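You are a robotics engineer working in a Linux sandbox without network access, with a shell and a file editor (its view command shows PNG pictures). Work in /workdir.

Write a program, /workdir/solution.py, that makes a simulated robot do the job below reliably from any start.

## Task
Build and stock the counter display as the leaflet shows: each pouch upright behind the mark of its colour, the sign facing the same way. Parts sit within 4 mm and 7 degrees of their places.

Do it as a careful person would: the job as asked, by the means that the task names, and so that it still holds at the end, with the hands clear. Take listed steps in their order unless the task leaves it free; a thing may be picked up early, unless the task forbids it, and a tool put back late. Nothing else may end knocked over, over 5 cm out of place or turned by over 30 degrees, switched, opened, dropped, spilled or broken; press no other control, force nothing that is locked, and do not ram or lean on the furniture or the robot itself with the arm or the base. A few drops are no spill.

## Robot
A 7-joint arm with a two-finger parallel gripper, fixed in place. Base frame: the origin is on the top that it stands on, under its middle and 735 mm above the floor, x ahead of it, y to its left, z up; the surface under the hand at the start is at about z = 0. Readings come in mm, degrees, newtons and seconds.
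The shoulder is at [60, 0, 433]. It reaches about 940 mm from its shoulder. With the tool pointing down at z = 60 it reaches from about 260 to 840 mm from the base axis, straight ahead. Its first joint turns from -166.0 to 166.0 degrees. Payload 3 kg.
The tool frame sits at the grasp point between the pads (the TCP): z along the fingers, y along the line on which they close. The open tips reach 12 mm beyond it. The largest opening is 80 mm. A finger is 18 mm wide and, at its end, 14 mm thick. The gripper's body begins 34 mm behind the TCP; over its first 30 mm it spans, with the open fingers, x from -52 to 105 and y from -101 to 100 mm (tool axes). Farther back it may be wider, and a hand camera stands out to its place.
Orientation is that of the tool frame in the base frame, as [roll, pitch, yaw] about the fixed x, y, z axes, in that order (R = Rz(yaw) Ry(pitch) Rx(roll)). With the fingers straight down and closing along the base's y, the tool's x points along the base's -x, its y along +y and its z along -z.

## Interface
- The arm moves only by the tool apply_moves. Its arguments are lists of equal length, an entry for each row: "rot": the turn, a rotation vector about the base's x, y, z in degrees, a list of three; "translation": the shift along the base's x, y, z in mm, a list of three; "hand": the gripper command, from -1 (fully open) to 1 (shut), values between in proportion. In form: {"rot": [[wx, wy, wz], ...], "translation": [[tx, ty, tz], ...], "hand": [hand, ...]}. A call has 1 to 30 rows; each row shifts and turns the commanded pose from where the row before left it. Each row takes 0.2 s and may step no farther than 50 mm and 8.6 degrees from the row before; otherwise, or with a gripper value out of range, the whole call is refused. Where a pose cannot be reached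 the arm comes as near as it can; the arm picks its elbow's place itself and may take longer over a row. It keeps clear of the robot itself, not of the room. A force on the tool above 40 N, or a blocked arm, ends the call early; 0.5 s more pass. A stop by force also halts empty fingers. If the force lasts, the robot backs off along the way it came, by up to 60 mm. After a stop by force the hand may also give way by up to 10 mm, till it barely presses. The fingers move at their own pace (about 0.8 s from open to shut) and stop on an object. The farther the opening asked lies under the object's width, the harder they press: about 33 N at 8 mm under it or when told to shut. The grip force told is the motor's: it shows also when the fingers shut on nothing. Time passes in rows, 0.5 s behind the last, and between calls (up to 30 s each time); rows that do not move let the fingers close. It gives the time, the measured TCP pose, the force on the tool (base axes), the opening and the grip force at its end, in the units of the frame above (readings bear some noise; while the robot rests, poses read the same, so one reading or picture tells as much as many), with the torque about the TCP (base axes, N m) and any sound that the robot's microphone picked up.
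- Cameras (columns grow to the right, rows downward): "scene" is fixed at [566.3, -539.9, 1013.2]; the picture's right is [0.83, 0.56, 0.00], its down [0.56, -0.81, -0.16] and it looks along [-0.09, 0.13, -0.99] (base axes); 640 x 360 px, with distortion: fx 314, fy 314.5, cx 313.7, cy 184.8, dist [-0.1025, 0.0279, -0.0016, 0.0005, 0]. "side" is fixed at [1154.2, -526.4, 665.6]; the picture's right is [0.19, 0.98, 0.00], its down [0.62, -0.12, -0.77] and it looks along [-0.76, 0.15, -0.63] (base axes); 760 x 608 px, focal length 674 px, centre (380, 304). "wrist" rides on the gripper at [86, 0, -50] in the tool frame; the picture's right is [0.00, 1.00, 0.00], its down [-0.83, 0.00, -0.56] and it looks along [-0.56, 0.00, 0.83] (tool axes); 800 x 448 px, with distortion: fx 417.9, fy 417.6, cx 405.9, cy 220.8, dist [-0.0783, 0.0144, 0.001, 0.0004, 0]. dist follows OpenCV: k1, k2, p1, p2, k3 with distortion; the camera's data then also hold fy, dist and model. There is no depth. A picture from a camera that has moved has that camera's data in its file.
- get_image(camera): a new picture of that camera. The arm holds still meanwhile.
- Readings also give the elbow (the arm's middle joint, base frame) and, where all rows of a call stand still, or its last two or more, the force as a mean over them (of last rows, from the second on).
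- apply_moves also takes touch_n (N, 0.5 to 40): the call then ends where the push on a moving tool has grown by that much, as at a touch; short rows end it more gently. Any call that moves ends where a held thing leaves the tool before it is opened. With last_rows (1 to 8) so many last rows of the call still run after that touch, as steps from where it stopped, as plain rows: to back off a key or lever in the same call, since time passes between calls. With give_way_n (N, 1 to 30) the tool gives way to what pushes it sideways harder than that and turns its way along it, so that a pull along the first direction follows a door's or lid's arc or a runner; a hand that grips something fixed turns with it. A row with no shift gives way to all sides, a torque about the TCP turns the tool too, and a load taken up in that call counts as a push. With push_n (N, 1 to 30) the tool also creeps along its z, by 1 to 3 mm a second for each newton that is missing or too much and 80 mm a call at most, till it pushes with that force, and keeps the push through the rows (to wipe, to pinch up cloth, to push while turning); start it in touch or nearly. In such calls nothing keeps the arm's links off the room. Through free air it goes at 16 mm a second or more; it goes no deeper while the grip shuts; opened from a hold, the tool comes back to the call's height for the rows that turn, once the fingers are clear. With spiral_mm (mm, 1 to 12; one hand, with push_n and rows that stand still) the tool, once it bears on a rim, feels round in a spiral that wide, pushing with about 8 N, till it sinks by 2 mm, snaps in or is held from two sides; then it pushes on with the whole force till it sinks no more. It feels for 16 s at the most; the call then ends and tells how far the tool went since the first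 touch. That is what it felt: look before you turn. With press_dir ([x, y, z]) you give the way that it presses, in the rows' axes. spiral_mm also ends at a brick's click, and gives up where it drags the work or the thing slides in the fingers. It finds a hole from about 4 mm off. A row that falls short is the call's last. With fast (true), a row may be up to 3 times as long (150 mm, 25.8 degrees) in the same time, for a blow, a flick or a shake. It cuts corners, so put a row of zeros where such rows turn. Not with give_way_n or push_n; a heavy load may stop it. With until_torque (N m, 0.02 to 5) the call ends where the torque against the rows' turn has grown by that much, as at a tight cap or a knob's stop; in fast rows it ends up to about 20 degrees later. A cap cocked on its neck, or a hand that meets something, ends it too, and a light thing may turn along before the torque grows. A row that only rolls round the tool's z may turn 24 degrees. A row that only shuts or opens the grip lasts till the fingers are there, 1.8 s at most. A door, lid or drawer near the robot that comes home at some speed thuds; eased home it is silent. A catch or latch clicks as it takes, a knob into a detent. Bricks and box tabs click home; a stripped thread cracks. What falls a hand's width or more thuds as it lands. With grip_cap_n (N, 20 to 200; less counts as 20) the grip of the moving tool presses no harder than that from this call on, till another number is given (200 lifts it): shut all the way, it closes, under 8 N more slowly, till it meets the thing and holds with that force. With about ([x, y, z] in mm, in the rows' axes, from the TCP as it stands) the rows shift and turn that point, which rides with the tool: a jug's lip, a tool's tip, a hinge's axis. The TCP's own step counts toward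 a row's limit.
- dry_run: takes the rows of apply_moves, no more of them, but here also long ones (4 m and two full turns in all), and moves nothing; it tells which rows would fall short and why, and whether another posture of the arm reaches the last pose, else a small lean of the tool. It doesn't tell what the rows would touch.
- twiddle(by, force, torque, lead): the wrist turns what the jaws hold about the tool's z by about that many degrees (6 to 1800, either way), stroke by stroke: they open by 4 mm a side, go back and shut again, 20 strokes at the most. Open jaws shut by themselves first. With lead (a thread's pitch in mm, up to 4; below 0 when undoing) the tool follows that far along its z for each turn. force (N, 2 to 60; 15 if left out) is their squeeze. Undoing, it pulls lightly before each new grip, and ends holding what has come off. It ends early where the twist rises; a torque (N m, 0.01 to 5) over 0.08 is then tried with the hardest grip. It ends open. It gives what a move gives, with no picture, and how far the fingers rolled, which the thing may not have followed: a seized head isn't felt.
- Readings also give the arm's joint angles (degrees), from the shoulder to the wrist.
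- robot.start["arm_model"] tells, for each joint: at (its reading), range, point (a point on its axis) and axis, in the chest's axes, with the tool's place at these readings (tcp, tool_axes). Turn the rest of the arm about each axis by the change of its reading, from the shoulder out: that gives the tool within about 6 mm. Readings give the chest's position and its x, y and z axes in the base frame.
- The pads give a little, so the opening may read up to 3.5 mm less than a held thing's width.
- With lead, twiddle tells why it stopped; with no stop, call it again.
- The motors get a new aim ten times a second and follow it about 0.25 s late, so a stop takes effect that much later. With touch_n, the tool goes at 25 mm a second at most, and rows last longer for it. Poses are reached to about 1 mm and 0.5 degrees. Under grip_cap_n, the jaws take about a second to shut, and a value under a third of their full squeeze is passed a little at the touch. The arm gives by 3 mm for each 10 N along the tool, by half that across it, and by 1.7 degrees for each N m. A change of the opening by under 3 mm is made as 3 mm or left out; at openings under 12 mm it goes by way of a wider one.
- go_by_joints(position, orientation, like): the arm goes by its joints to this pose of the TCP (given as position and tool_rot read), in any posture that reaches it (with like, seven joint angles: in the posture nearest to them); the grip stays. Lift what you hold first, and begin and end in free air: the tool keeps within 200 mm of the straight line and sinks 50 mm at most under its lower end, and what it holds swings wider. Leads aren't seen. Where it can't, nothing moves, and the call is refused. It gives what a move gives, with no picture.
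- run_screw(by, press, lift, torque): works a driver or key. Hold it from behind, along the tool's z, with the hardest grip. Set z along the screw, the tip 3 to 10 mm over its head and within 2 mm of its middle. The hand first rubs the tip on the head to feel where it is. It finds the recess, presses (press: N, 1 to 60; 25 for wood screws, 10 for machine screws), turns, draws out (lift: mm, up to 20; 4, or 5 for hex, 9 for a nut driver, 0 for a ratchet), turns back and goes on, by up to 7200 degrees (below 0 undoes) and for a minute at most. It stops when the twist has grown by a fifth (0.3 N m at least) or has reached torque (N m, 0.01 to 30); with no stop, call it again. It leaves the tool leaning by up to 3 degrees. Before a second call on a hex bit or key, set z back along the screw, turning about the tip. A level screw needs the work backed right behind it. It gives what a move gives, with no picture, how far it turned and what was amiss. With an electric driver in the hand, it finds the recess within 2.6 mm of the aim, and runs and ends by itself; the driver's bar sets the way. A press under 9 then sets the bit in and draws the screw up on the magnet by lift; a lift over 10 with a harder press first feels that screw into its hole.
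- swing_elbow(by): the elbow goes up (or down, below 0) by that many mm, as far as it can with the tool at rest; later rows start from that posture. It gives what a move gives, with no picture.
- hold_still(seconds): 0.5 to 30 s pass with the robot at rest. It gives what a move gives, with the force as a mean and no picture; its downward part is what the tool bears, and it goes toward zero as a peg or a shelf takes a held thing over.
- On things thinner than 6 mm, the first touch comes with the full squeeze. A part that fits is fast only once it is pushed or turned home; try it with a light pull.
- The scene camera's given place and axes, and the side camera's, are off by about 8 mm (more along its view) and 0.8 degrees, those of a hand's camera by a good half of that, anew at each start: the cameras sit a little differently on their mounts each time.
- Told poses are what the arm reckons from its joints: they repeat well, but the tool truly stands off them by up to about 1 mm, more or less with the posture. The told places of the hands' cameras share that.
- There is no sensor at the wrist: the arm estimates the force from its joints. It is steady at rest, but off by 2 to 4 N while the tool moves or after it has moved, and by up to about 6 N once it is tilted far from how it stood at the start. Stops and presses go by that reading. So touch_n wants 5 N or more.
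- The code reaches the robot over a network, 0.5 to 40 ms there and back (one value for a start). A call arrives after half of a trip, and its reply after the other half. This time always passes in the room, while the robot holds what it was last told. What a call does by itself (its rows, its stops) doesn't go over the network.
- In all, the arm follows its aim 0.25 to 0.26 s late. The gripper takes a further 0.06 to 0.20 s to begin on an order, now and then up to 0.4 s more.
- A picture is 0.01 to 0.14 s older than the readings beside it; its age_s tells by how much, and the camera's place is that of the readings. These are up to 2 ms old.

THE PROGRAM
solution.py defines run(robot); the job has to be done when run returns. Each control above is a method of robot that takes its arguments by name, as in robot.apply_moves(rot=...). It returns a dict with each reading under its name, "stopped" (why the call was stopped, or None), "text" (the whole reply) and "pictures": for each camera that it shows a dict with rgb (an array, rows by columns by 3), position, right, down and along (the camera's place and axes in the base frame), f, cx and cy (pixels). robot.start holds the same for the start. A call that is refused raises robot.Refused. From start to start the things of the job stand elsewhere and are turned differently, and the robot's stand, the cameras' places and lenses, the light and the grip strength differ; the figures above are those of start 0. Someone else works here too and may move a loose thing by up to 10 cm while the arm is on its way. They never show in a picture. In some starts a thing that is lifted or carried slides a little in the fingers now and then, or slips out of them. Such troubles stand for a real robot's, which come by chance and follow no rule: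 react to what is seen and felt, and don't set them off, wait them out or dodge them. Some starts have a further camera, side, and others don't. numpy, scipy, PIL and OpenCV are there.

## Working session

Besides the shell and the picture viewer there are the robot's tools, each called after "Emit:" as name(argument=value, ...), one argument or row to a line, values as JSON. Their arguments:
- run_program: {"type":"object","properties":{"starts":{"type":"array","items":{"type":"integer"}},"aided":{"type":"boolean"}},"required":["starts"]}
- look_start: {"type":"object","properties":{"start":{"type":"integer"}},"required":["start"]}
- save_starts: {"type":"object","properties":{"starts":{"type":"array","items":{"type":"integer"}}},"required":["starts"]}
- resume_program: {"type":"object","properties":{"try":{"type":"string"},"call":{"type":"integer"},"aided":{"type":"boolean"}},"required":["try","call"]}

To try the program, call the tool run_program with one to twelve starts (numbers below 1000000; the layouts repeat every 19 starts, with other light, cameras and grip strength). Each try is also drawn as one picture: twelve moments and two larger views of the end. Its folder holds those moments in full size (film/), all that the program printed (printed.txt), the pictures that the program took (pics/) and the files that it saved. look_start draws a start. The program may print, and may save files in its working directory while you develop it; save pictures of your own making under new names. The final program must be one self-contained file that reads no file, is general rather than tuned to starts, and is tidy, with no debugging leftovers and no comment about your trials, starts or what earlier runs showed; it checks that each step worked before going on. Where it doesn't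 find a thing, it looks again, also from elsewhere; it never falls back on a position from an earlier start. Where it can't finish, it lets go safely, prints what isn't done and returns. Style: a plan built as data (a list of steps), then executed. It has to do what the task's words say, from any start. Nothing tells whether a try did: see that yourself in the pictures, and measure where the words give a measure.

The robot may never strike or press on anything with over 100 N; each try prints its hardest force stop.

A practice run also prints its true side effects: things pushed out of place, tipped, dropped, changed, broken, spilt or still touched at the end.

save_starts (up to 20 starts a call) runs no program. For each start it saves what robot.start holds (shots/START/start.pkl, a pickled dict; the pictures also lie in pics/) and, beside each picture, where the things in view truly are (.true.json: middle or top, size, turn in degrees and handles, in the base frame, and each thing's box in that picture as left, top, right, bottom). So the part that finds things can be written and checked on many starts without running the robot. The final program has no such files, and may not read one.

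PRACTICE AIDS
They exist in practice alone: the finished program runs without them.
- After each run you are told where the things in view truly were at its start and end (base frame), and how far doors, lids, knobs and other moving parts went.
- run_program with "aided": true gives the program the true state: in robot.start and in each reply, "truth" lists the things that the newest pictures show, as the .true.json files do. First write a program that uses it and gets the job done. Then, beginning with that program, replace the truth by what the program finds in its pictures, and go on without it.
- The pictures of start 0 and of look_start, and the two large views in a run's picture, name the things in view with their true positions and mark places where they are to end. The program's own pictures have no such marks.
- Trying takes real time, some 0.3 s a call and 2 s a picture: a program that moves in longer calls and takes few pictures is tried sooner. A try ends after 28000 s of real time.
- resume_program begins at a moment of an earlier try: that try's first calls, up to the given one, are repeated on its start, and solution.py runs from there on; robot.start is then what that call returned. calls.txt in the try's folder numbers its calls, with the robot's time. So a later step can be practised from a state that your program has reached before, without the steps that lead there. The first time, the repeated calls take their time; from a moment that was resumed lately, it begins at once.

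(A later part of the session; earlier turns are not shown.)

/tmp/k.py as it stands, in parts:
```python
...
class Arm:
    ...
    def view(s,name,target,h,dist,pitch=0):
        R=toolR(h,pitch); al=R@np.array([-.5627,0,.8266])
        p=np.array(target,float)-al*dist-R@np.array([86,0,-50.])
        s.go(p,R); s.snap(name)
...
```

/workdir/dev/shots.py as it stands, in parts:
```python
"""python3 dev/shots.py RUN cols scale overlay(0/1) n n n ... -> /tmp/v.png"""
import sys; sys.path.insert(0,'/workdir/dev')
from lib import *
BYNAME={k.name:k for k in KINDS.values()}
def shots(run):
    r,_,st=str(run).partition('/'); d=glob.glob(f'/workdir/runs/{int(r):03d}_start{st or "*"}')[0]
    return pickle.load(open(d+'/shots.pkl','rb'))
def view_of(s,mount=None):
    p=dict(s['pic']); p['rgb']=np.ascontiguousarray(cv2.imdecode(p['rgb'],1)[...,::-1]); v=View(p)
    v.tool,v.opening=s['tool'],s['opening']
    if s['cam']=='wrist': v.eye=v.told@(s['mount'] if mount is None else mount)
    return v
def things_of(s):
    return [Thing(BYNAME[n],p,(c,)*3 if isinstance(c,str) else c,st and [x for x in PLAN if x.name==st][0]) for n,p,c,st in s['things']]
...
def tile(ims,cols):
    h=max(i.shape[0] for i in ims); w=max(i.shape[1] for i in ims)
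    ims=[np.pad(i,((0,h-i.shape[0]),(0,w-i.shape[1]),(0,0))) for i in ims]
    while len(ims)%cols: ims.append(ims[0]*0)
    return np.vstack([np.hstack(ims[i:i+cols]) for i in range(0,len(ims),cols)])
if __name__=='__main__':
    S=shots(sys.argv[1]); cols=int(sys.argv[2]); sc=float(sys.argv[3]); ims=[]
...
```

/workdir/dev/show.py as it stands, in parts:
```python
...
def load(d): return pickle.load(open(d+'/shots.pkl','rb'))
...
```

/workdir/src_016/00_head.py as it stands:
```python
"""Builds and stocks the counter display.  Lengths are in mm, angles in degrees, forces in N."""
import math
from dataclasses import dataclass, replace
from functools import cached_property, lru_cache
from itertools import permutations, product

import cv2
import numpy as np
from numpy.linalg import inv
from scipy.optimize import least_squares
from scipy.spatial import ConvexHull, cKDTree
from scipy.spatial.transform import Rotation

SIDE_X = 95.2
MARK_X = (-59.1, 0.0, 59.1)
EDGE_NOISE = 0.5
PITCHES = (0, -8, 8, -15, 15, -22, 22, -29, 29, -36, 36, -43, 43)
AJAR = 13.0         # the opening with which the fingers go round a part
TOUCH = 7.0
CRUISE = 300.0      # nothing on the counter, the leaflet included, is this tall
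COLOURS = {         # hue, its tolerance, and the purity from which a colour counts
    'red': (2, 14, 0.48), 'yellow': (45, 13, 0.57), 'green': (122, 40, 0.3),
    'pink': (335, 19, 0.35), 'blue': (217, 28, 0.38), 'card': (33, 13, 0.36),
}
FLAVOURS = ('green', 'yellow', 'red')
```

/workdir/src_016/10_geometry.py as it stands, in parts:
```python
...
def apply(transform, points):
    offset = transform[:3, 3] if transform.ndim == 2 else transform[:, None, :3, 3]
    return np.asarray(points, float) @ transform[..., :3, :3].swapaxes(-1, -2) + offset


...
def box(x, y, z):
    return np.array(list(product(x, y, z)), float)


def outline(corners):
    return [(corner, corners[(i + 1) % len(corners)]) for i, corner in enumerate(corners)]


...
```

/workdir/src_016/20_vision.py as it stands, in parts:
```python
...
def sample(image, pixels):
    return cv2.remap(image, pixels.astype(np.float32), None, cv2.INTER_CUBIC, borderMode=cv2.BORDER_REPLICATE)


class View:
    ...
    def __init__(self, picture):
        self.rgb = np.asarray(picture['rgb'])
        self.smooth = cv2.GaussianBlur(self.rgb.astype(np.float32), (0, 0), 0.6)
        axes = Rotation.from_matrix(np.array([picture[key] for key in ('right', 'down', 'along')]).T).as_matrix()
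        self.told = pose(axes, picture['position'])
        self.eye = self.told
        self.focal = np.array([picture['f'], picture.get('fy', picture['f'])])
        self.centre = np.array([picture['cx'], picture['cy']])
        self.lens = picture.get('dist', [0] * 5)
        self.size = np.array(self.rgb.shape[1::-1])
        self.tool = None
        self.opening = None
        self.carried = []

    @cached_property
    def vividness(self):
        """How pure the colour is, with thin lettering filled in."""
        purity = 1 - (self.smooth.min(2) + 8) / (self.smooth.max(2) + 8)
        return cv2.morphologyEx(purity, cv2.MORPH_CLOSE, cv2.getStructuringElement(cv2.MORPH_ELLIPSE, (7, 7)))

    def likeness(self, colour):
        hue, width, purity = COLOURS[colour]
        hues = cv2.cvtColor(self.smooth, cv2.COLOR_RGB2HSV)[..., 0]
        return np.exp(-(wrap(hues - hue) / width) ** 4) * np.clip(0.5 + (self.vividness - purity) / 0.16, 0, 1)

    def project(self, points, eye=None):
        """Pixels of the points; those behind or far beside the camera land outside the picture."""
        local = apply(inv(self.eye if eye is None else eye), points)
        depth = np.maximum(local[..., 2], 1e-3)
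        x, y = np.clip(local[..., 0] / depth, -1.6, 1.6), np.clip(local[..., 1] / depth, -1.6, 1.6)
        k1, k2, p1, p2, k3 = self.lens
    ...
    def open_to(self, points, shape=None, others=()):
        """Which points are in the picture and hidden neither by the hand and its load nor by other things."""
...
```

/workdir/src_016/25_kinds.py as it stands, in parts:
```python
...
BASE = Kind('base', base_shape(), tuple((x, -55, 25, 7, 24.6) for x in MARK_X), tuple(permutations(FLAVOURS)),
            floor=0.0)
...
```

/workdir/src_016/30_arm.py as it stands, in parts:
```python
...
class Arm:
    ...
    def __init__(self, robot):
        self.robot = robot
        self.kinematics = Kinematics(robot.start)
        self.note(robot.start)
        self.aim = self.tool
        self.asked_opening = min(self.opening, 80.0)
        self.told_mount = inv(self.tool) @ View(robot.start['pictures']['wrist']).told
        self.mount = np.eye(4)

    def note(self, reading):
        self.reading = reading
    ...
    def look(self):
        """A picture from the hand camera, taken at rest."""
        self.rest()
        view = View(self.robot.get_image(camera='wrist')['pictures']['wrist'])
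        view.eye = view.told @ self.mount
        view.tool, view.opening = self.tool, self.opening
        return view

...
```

Emit:
run_program(
  starts=[0,4,5,9,13,17],
  aided=true,
)

```text
start 0: the program ran to its end; ended at 503 s after 272 calls; force stops 0; side effects: none; picture: runs/017_start0/film.png
truly, at the start (base frame, mm): display base middle [481.0, -293.0, 12.0], turned 82.0 degrees; display side middle [153.0, -216.0, 90.0], turned 4.0 degrees; display side middle [242.0, -211.0, 90.0], turned 4.0 degrees; blue step block middle [730.0, -412.0, 37.0], turned -3.0 degrees; pink rail middle [216.0, -426.0, 24.0], turned 4.0 degrees; pink rail middle [214.0, -386.0, 24.0], turned 4.0 degrees; pink rail middle [211.0, -346.0, 24.0], turned 4.0 degrees; yellow sign board middle [209.0, -306.0, 40.0], turned 4.0 degrees; chilli pouch middle [653.0, -344.0, 52.0], turned -3.0 degrees; lime pouch middle [733.0, -349.0, 52.0], turned -3.0 degrees; cheese pouch middle [813.0, -353.0, 52.0], turned -3.0 degrees; cheese pouch middle [657.0, -265.0, 52.0], turned -3.0 degrees; chilli pouch middle [737.0, -269.0, 52.0], turned -3.0 degrees; lime pouch middle [817.0, -273.0, 52.0], turned -3.0 degrees; display parts tray middle [208.0, -301.0, 13.0], turned 4.0 degrees
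truly, at the end (base frame, mm): display base middle [481.0, -293.0, 12.0], turned 82.0 degrees; display side middle [153.0, -215.0, 90.0], turned 4.0 degrees; display side middle [471.0, -283.0, 27.0], turned 57.0 degrees; blue step block middle [514.0, -462.0, 31.0], turned -147.0 degrees; pink rail middle [380.0, -343.0, 17.0], turned -102.0 degrees; pink rail middle [213.0, -385.0, 24.0], turned 4.0 degrees; pink rail middle [210.0, -345.0, 24.0], turned 4.0 degrees; yellow sign board middle [353.0, -236.0, 24.0], turned 68.0 degrees; chilli pouch middle [660.0, -346.0, 52.0], turned -3.0 degrees; lime pouch middle [733.0, -349.0, 52.0], turned -3.0 degrees; cheese pouch middle [600.0, -241.0, 17.0], turned 174.0 degrees; cheese pouch middle [681.0, -266.0, 52.0], turned -3.0 degrees; chilli pouch middle [750.0, -269.0, 52.0], turned -3.0 degrees; lime pouch middle [465.0, -355.0, 41.0], turned -76.0 degrees; counter display leaflet middle [444.0, -18.0, 133.0], turned -1.0 degrees; pouch tray middle [736.0, -304.0, 13.0], turned -3.0 degrees
    moved v24 call 90 display side [471.0, -283.0, 27.0] yaw 38.0 tilt 90 from [242.0, -211.0, 90.0] yaw 4.0
DROP side card [ 435.4 -364.8   20. ] 24 28
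    moved v32 call 125 display side [471.0, -283.0, 27.0] yaw 16.0 tilt 90 from [471.0, -283.0, 27.0] yaw 38.0
DROP rail pink [ 430.8 -335.    20. ] 32 36
DROP pouch green [ 517.1 -331.5   20. ] 40 44
DROP pouch yellow [ 557.7 -314.9   20. ] 48 52
DROP sign yellow [ 408.2 -291.7   20. ] 56 60
DROP step block blue [ 599.4 -350.3   20. ] 64 68

start 4: the program ran to its end; ended at 442 s after 243 calls; force stops 0; side effects: none; picture: runs/017_start4/film.png
truly, at the start (base frame, mm): display base middle [401.0, 373.0, 12.0], turned 98.0 degrees; display side middle [707.0, 257.0, 90.0], turned 180.0 degrees; display side middle [617.0, 257.0, 90.0], turned 180.0 degrees; blue step block middle [66.0, 490.0, 37.0], turned -178.0 degrees; pink rail middle [658.0, 470.0, 24.0], turned 180.0 degrees; pink rail middle [658.0, 430.0, 24.0], turned 180.0 degrees; pink rail middle [658.0, 390.0, 24.0], turned 180.0 degrees; yellow sign board middle [658.0, 350.0, 40.0], turned 180.0 degrees; chilli pouch middle [149.0, 430.0, 52.0], turned -178.0 degrees; lime pouch middle [69.0, 427.0, 52.0], turned -178.0 degrees; cheese pouch middle [-11.0, 424.0, 52.0], turned -178.0 degrees; cheese pouch middle [152.0, 350.0, 52.0], turned -178.0 degrees; chilli pouch middle [72.0, 347.0, 52.0], turned -178.0 degrees; lime pouch middle [-8.0, 344.0, 52.0], turned -178.0 degrees; pouch tray middle [70.0, 382.0, 13.0], turned -178.0 degrees
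truly, at the end (base frame, mm): display base middle [401.0, 373.0, 12.0], turned 98.0 degrees; display side middle [479.0, 278.0, 108.0], turned 115.0 degrees; display side middle [617.0, 257.0, 90.0], turned 180.0 degrees; blue step block middle [260.0, 357.0, 25.0], turned 65.0 degrees; pink rail middle [658.0, 470.0, 24.0], turned 180.0 degrees; pink rail middle [658.0, 430.0, 24.0], turned 180.0 degrees; pink rail middle [667.0, 390.0, 24.0], turned 179.0 degrees; yellow sign board middle [521.0, 381.0, 20.0], turned 124.0 degrees; chilli pouch middle [149.0, 430.0, 52.0], turned -178.0 degrees; lime pouch middle [69.0, 427.0, 52.0], turned -178.0 degrees; cheese pouch middle [-11.0, 424.0, 52.0], turned -178.0 degrees; cheese pouch middle [152.0, 350.0, 52.0], turned -178.0 degrees; chilli pouch middle [359.0, 402.0, 36.0], turned 106.0 degrees; lime pouch middle [348.0, 324.0, 70.0], turned 109.0 degrees; display parts tray middle [658.0, 345.0, 13.0], turned 180.0 degrees; counter display leaflet middle [421.0, 40.0, 133.0], turned 178.0 degrees
    moved v20 call 81 blue step block [259.0, 357.0, 25.0] yaw 64.0 tilt 78 from [66.0, 490.0, 37.0] yaw -178.0
DROP step block blue [268.3 405.6  20. ] 20 24
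    moved v28 call 117 pink rail [667.0, 390.0, 24.0] yaw 179.0 tilt 0 from [658.0, 390.0, 24.0] yaw 180.0
DROP sign yellow [469.3 361.1  20. ] 28 32
DROP pouch red [399.4 432.7  20. ] 36 40
DROP pouch green [349.4 322.5  20. ] 44 48
DROP side card [443.  259.8  20. ] 52 56
trouble the rail is not where it was

start 5: the program ran to its end; ended at 494 s after 283 calls; force stops 0; side effects: none; picture: runs/017_start5/film.png
truly, at the start (base frame, mm): display base middle [542.0, 20.0, 12.0], turned -46.0 degrees; display side middle [685.0, -317.0, 90.0], turned 129.0 degrees; display side middle [627.0, -247.0, 90.0], turned 129.0 degrees; blue step block middle [358.0, 319.0, 37.0], turned -27.0 degrees; pink rail middle [817.0, -143.0, 24.0], turned 129.0 degrees; pink rail middle [786.0, -168.0, 24.0], turned 129.0 degrees; pink rail middle [755.0, -193.0, 24.0], turned 129.0 degrees; yellow sign board middle [725.0, -219.0, 40.0], turned 129.0 degrees; chilli pouch middle [417.0, 234.0, 52.0], turned 151.0 degrees; lime pouch middle [347.0, 273.0, 52.0], turned 151.0 degrees; cheese pouch middle [276.0, 311.0, 52.0], turned 151.0 degrees; cheese pouch middle [378.0, 164.0, 52.0], turned 151.0 degrees; chilli pouch middle [308.0, 202.0, 52.0], turned 151.0 degrees; lime pouch middle [238.0, 241.0, 52.0], turned 151.0 degrees; pouch tray middle [325.0, 233.0, 13.0], turned 151.0 degrees
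truly, at the end (base frame, mm): display base middle [542.0, 20.0, 12.0], turned -46.0 degrees; display side middle [685.0, -316.0, 90.0], turned 129.0 degrees; display side middle [777.0, 33.0, 9.0], turned -51.0 degrees; blue step block middle [358.0, 319.0, 37.0], turned -27.0 degrees; pink rail middle [613.0, -70.0, 27.0], turned 5.0 degrees; pink rail middle [787.0, -168.0, 24.0], turned 130.0 degrees; pink rail middle [544.0, -2.0, 31.0], turned 133.0 degrees; yellow sign board middle [725.0, -218.0, 40.0], turned 129.0 degrees; chilli pouch middle [417.0, 234.0, 52.0], turned 151.0 degrees; lime pouch middle [348.0, 275.0, 53.0], turned 150.0 degrees; cheese pouch middle [276.0, 311.0, 52.0], turned 151.0 degrees; cheese pouch middle [287.0, 247.0, 37.0], turned 131.0 degrees; chilli pouch middle [652.0, 69.0, 11.0], turned -47.0 degrees; lime pouch middle [411.0, -16.0, 11.0], turned 127.0 degrees; pouch tray middle [325.0, 233.0, 13.0], turned 151.0 degrees
    moved v20 call 83 pink rail [608.0, -50.0, 42.0] yaw 7.0 tilt 0 from [755.0, -193.0, 24.0] yaw 129.0
DROP rail pink [606.1 -48.2  20. ] 20 24
    moved v28 call 124 pink rail [613.0, -70.0, 27.0] yaw 5.0 tilt 90 from [608.0, -50.0, 42.0] yaw 7.0
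DROP rail pink [537.3  13.   20. ] 28 32
DROP pouch red [583.4  -7.   20. ] 36 40
DROP pouch green [483.   47.2  20. ] 44 48
DROP side card [639.6 -25.5  20. ] 52 56
DROP pouch yellow [446.2 112.5  20. ] 60 64

start 9: the program ran to its end; ended at 506 s after 284 calls; force stops 0; side effects: none; picture: runs/017_start9/film.png
truly, at the start (base frame, mm): display base middle [444.0, -316.0, 12.0], turned 19.0 degrees; display side middle [108.0, -255.0, 90.0], turned 1.0 degrees; display side middle [198.0, -254.0, 90.0], turned 1.0 degrees; blue step block middle [733.0, -431.0, 37.0], turned -1.0 degrees; pink rail middle [160.0, -468.0, 24.0], turned 1.0 degrees; pink rail middle [159.0, -428.0, 24.0], turned 1.0 degrees; pink rail middle [159.0, -388.0, 24.0], turned 1.0 degrees; yellow sign board middle [159.0, -348.0, 40.0], turned 1.0 degrees; chilli pouch middle [654.0, -367.0, 52.0], turned -1.0 degrees; lime pouch middle [734.0, -368.0, 52.0], turned -1.0 degrees; cheese pouch middle [814.0, -369.0, 52.0], turned -1.0 degrees; cheese pouch middle [655.0, -287.0, 52.0], turned -1.0 degrees; chilli pouch middle [735.0, -288.0, 52.0], turned -1.0 degrees; lime pouch middle [815.0, -289.0, 52.0], turned -1.0 degrees; counter display leaflet middle [473.0, -36.0, 133.0], turned -8.0 degrees
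truly, at the end (base frame, mm): display base middle [444.0, -316.0, 12.0], turned 19.0 degrees; display side middle [108.0, -255.0, 90.0], turned 1.0 degrees; display side middle [233.0, -236.0, 22.0], turned 91.0 degrees; blue step block middle [534.0, -533.0, 19.0], turned -106.0 degrees; pink rail middle [371.0, -313.0, 35.0], turned 13.0 degrees; pink rail middle [159.0, -428.0, 24.0], turned 1.0 degrees; pink rail middle [159.0, -388.0, 24.0], turned 1.0 degrees; yellow sign board middle [310.0, -341.0, 26.0], turned 4.0 degrees; chilli pouch middle [654.0, -367.0, 52.0], turned -1.0 degrees; lime pouch middle [734.0, -368.0, 52.0], turned -1.0 degrees; cheese pouch middle [814.0, -369.0, 52.0], turned -1.0 degrees; cheese pouch middle [655.0, -284.0, 53.0], turned -2.0 degrees; chilli pouch middle [619.0, -316.0, 35.0], turned -102.0 degrees; lime pouch middle [499.0, -319.0, 70.0], turned 17.0 degrees; counter display leaflet middle [473.0, -36.0, 133.0], turned -8.0 degrees; display parts tray middle [158.0, -343.0, 13.0], turned 1.0 degrees
    moved v24 call 96 blue step block [534.0, -533.0, 19.0] yaw -106.0 tilt 90 from [733.0, -431.0, 37.0] yaw -1.0
DROP step block blue [ 584.8 -366.7   20. ] 24 28
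    moved v32 call 133 yellow sign board [302.0, -313.0, 56.0] yaw 10.0 tilt 9 from [159.0, -348.0, 40.0] yaw 1.0
DROP sign yellow [ 309.3 -310.2   20. ] 32 36
DROP pouch red [ 571.1 -312.    20. ] 40 44
DROP pouch green [ 493.1 -319.1   20. ] 48 52
DROP side card [ 297.1 -315.8   20. ] 56 60
DROP rail pink [ 373.1 -334.7   20. ] 64 68

start 13: the program ran to its end; ended at 500 s after 272 calls; force stops 0; side effects: none; picture: runs/017_start13/film.png
truly, at the start (base frame, mm): display base middle [440.0, -364.0, 12.0], turned -28.0 degrees; display side middle [90.0, -272.0, 90.0], turned 2.0 degrees; display side middle [180.0, -269.0, 90.0], turned 2.0 degrees; blue step block middle [744.0, -456.0, 37.0], turned -2.0 degrees; pink rail middle [146.0, -483.0, 24.0], turned 2.0 degrees; pink rail middle [145.0, -443.0, 24.0], turned 2.0 degrees; pink rail middle [144.0, -403.0, 24.0], turned 2.0 degrees; yellow sign board middle [143.0, -363.0, 40.0], turned 2.0 degrees; chilli pouch middle [666.0, -390.0, 52.0], turned -2.0 degrees; lime pouch middle [746.0, -393.0, 52.0], turned -2.0 degrees; cheese pouch middle [826.0, -395.0, 52.0], turned -2.0 degrees; cheese pouch middle [669.0, -310.0, 52.0], turned -2.0 degrees; chilli pouch middle [749.0, -313.0, 52.0], turned -2.0 degrees; lime pouch middle [829.0, -315.0, 52.0], turned -2.0 degrees; counter display leaflet middle [540.0, -34.0, 133.0], turned -10.0 degrees
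truly, at the end (base frame, mm): display base middle [440.0, -364.0, 12.0], turned -28.0 degrees; display side middle [90.0, -271.0, 90.0], turned 2.0 degrees; display side middle [469.0, -216.0, 15.0], turned -118.0 degrees; blue step block middle [565.0, -395.0, 56.0], turned -18.0 degrees; pink rail middle [302.0, -437.0, 30.0], turned -30.0 degrees; pink rail middle [145.0, -442.0, 24.0], turned 2.0 degrees; pink rail middle [144.0, -403.0, 24.0], turned 2.0 degrees; yellow sign board middle [321.0, -385.0, 25.0], turned -20.0 degrees; chilli pouch middle [618.0, -513.0, 15.0], turned -166.0 degrees; lime pouch middle [746.0, -393.0, 52.0], turned -2.0 degrees; cheese pouch middle [826.0, -395.0, 52.0], turned -2.0 degrees; cheese pouch middle [669.0, -310.0, 52.0], turned -2.0 degrees; chilli pouch middle [749.0, -313.0, 52.0], turned -2.0 degrees; lime pouch middle [443.0, -327.0, 70.0], turned -24.0 degrees; display parts tray middle [142.0, -358.0, 13.0], turned 2.0 degrees; counter display leaflet middle [540.0, -34.0, 133.0], turned -10.0 degrees
    moved v20 call 82 blue step block [568.0, -398.0, 56.0] yaw -18.0 tilt 1 from [744.0, -456.0, 37.0] yaw -2.0
DROP step block blue [ 538.2 -370.7   20. ] 20 24
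    moved v28 call 117 yellow sign board [335.0, -340.0, 58.0] yaw -17.0 tilt 0 from [143.0, -363.0, 40.0] yaw 2.0
DROP sign yellow [ 336.5 -340.8   20. ] 28 32
DROP pouch red [ 568.1 -401.3   20. ] 36 40
DROP pouch green [ 431.5 -320.4   20. ] 44 48
DROP side card [ 356.5 -313.9   20. ] 52 56
DROP rail pink [ 294.1 -414.2   20. ] 60 64

start 17: the program ran to its end; ended at 452 s after 243 calls; force stops 0; side effects: none; picture: runs/017_start17/film.png
truly, at the start (base frame, mm): display base middle [362.0, -393.0, 12.0], turned 95.0 degrees; display side middle [259.0, -723.0, 90.0], turned 92.0 degrees; display side middle [257.0, -633.0, 90.0], turned 92.0 degrees; blue step block middle [450.0, -80.0, 37.0], turned 73.0 degrees; pink rail middle [471.0, -667.0, 24.0], turned 92.0 degrees; pink rail middle [431.0, -668.0, 24.0], turned 92.0 degrees; pink rail middle [391.0, -669.0, 24.0], turned 92.0 degrees; yellow sign board middle [351.0, -670.0, 40.0], turned 92.0 degrees; chilli pouch middle [367.0, -139.0, 52.0], turned 73.0 degrees; lime pouch middle [390.0, -62.0, 52.0], turned 73.0 degrees; cheese pouch middle [413.0, 14.0, 52.0], turned 73.0 degrees; cheese pouch middle [290.0, -115.0, 52.0], turned 73.0 degrees; chilli pouch middle [313.0, -39.0, 52.0], turned 73.0 degrees; lime pouch middle [337.0, 38.0, 52.0], turned 73.0 degrees; pouch tray middle [347.0, -49.0, 13.0], turned 73.0 degrees
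truly, at the end (base frame, mm): display base middle [362.0, -393.0, 12.0], turned 95.0 degrees; display side middle [235.0, -475.0, 26.0], turned -175.0 degrees; display side middle [257.0, -633.0, 90.0], turned 92.0 degrees; blue step block middle [448.0, -80.0, 37.0], turned 73.0 degrees; pink rail middle [403.0, -406.0, 42.0], turned -74.0 degrees; pink rail middle [357.0, -449.0, 27.0], turned 99.0 degrees; pink rail middle [391.0, -670.0, 24.0], turned 91.0 degrees; yellow sign board middle [351.0, -670.0, 40.0], turned 92.0 degrees; chilli pouch middle [365.0, -138.0, 52.0], turned 73.0 degrees; lime pouch middle [388.0, -62.0, 52.0], turned 73.0 degrees; cheese pouch middle [411.0, 15.0, 52.0], turned 73.0 degrees; cheese pouch middle [290.0, -110.0, 52.0], turned 73.0 degrees; chilli pouch middle [279.0, -195.0, 15.0], turned -45.0 degrees; lime pouch middle [460.0, -305.0, 11.0], turned 16.0 degrees; pouch tray middle [345.0, -48.0, 13.0], turned 73.0 degrees; counter display leaflet middle [54.0, -367.0, 133.0], turned 88.0 degrees
    moved v20 call 81 pink rail [403.0, -406.0, 42.0] yaw -74.0 tilt 0 from [391.0, -669.0, 24.0] yaw 92.0
DROP rail pink [ 403.2 -414.8   20. ] 20 24
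    moved v28 call 116 pink rail [358.0, -449.0, 27.0] yaw 100.0 tilt 90 from [403.0, -406.0, 42.0] yaw -74.0
DROP rail pink [ 380.6 -449.    20. ] 28 32
DROP pouch red [ 362.5 -272.3   20. ] 36 40
DROP pouch green [ 415.  -163.2   20. ] 44 48
DROP side card [ 286.8 -404.1   20. ] 52 56
trouble a pose is out of reach
```

```bash
cd /workdir; cat > dev/drops.py <<'E'
import sys,re; sys.path.insert(0,'/workdir/dev')
from shots import *
def drops(runs=('17/0','17/4','17/5','17/9','17/13','17/17')):
    for run in runs:
        r,st=run.split('/'); S=shots(run)
        for l in open(f'/workdir/runs/{int(r):03d}_start{st}/log.txt'):
            if l.startswith('DROP'):
                m=re.match(r'DROP (.*) (\w+) \[(.*)\] (\d+) (\d+)',l)
                yield run,S,BYNAME[m[1]],m[2],np.array(m[3].split(),float),int(m[4]),int(m[5])
def crop(v,at,im=None,half=150,s=1):
    im=np.ascontiguousarray(v.rgb[...,::-1]) if im is None else im
    c=v.project(np.array(at,float))*s
    return cv2.getRectSubPix(im,(int(2*half*s),int(2*half*s*.8)),tuple(map(float,c)))
if __name__=='__main__':
    ims=[]
    for i,(run,S,k,c,at,a,b) in enumerate(drops()):
        v=view_of(S[a+1]); im=crop(v,at,half=160); cv2.putText(im,f'{i} {k.name} {c}',(4,16),0,.55,(255,255,255),2); ims.append(im)
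    cv2.imwrite('/tmp/v.png',tile(ims,6))
E
python3 dev/drops.py
```

```text
(no output)
```

View /tmp/v.png

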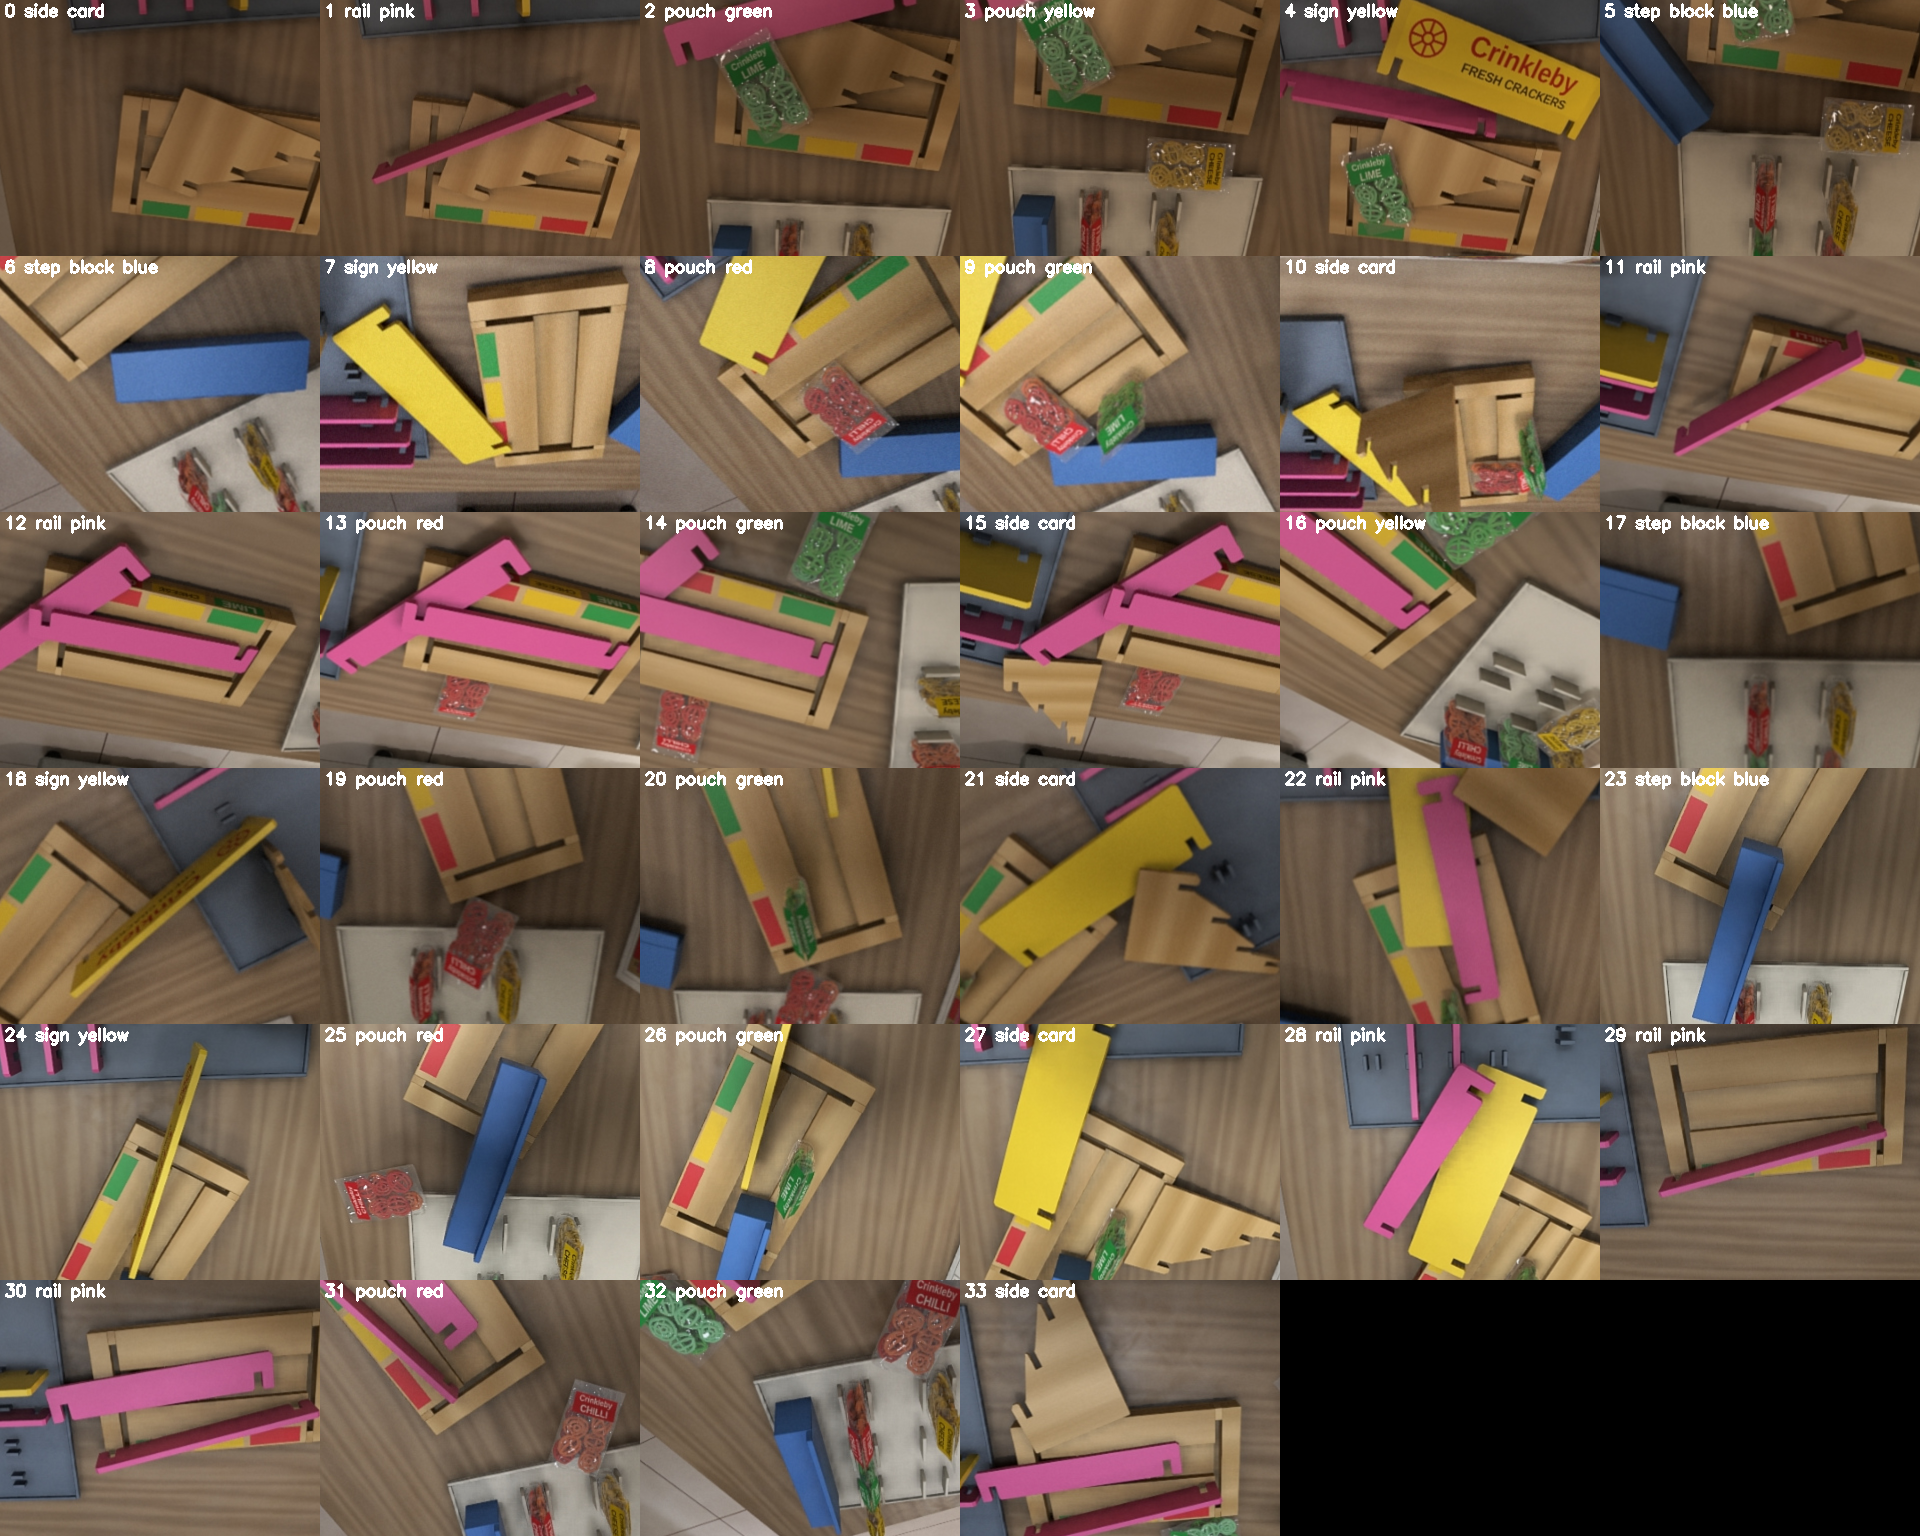

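```bash
cd /workdir; python3 - <<'E'
import re
def sub(f,a,b,n=1):
    s=open(f).read(); assert s.count(a)>=1,(f,a); open(f,'w').write(s.replace(a,b) if n==0 else s.replace(a,b,n))
sub('src/00_head.py',"""    'pink': (335, 19, 0.35), 'blue': (217, 28, 0.38), 'card': (33, 13, 0.36),
}
""","""    'pink': (335, 19, 0.35), 'blue': (217, 28, 0.38),
}
TINTS = {           # log(red / green) and log(green / blue) over those of the counter, and their tolerances
    'counter': (0, 0, 0.06, 0.085), 'paper': (-0.12, -0.15, 0.08, 0.09), 'card': (0.07, 0.25, 0.11, 0.17),
}
""")
sub('src/20_vision.py',"""        self.carried = []

""","""        self.carried = []
        self.counter_tint = None

""")
sub('src/20_vision.py',"""    def likeness(self, colour):
""","""    @cached_property
    def tint(self):
        return -np.diff(np.log(cv2.GaussianBlur(self.smooth, (0, 0), 1).clip(0) + 8))

    def likeness(self, colour):
        if colour in TINTS:
            off = (self.tint - self.counter_tint - TINTS[colour][:2]) / TINTS[colour][2:]
            return np.exp(-0.7 * (off ** 4).sum(2)).astype(np.float32)
""")
sub('src/30_arm.py',"""        self.mount = np.eye(4)
""","""        self.mount = np.eye(4)
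        self.counter_tint = None
""")
sub('src/30_arm.py',"view.tool, view.opening = self.tool, self.opening","view.tool, view.opening, view.counter_tint = self.tool, self.opening, self.counter_tint")
E
cat >> src/50_finding.py <<'E'


def counter_tint(views, base):
    """The colour of the counter's top, from just round the base."""
    points = apply(base.pose, np.vstack([np.linspace(*side, 25) for side in outline(box((-130, 130), (-80, 80), (0,))[[0, 1, 3, 2]])]))
    tints = [sample(view.tint, view.project(points)[None])[0, view.open_to(points, None, [base])] for view in views]
    return np.median(np.vstack(tints), axis=0)
E
cat >> dev/shots.py <<'E'
E
python3 - <<'E'
s=open('/workdir/dev/shots.py').read()
s=s.replace("""    return pickle.load(open(d+'/shots.pkl','rb'))""","""    S=pickle.load(open(d+'/shots.pkl','rb'))
    ref=next(s for s in S if s['cam']=='wrist' and np.abs(s['mount']-np.eye(4)).max()>0)
    base=[t for t in things_of(ref) if t.kind is BASE][0]
    tint=counter_tint([view_of(s,ref['mount']) for s in S[2:8] if s['cam']=='wrist'],base)
    for s in S: s['tint']=tint
    return S""").replace("v.tool,v.opening=s['tool'],s['opening']","v.tool,v.opening,v.counter_tint=s['tool'],s['opening'],s.get('tint')")
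open('/workdir/dev/shots.py','w').write(s)
E
python3 - <<'E'
import sys; sys.path.insert(0,'/workdir/dev')
from drops import *
D=list(drops()); ims=[]
for i in (3,10,14,15,21,33):
    run,S,k,c,at,a,b=D[i]; v=view_of(S[a+1])
    im=np.ascontiguousarray(v.rgb[...,::-1])
    m=np.stack([v.likeness('counter'),v.likeness('paper'),v.likeness('card')],-1)
    m2=np.stack([v.likeness('yellow')*0,np.maximum(v.likeness('green'),v.likeness('yellow')),np.maximum(v.likeness('red'),v.likeness('yellow'))],-1)
    ims+=[cv2.resize(x,(600,336),interpolation=cv2.INTER_AREA) for x in (im,(m*255).astype(np.uint8),(m2*255).astype(np.uint8))]
cv2.imwrite('/tmp/v.png',tile(ims,3))
E
```

```text
(no output)
```

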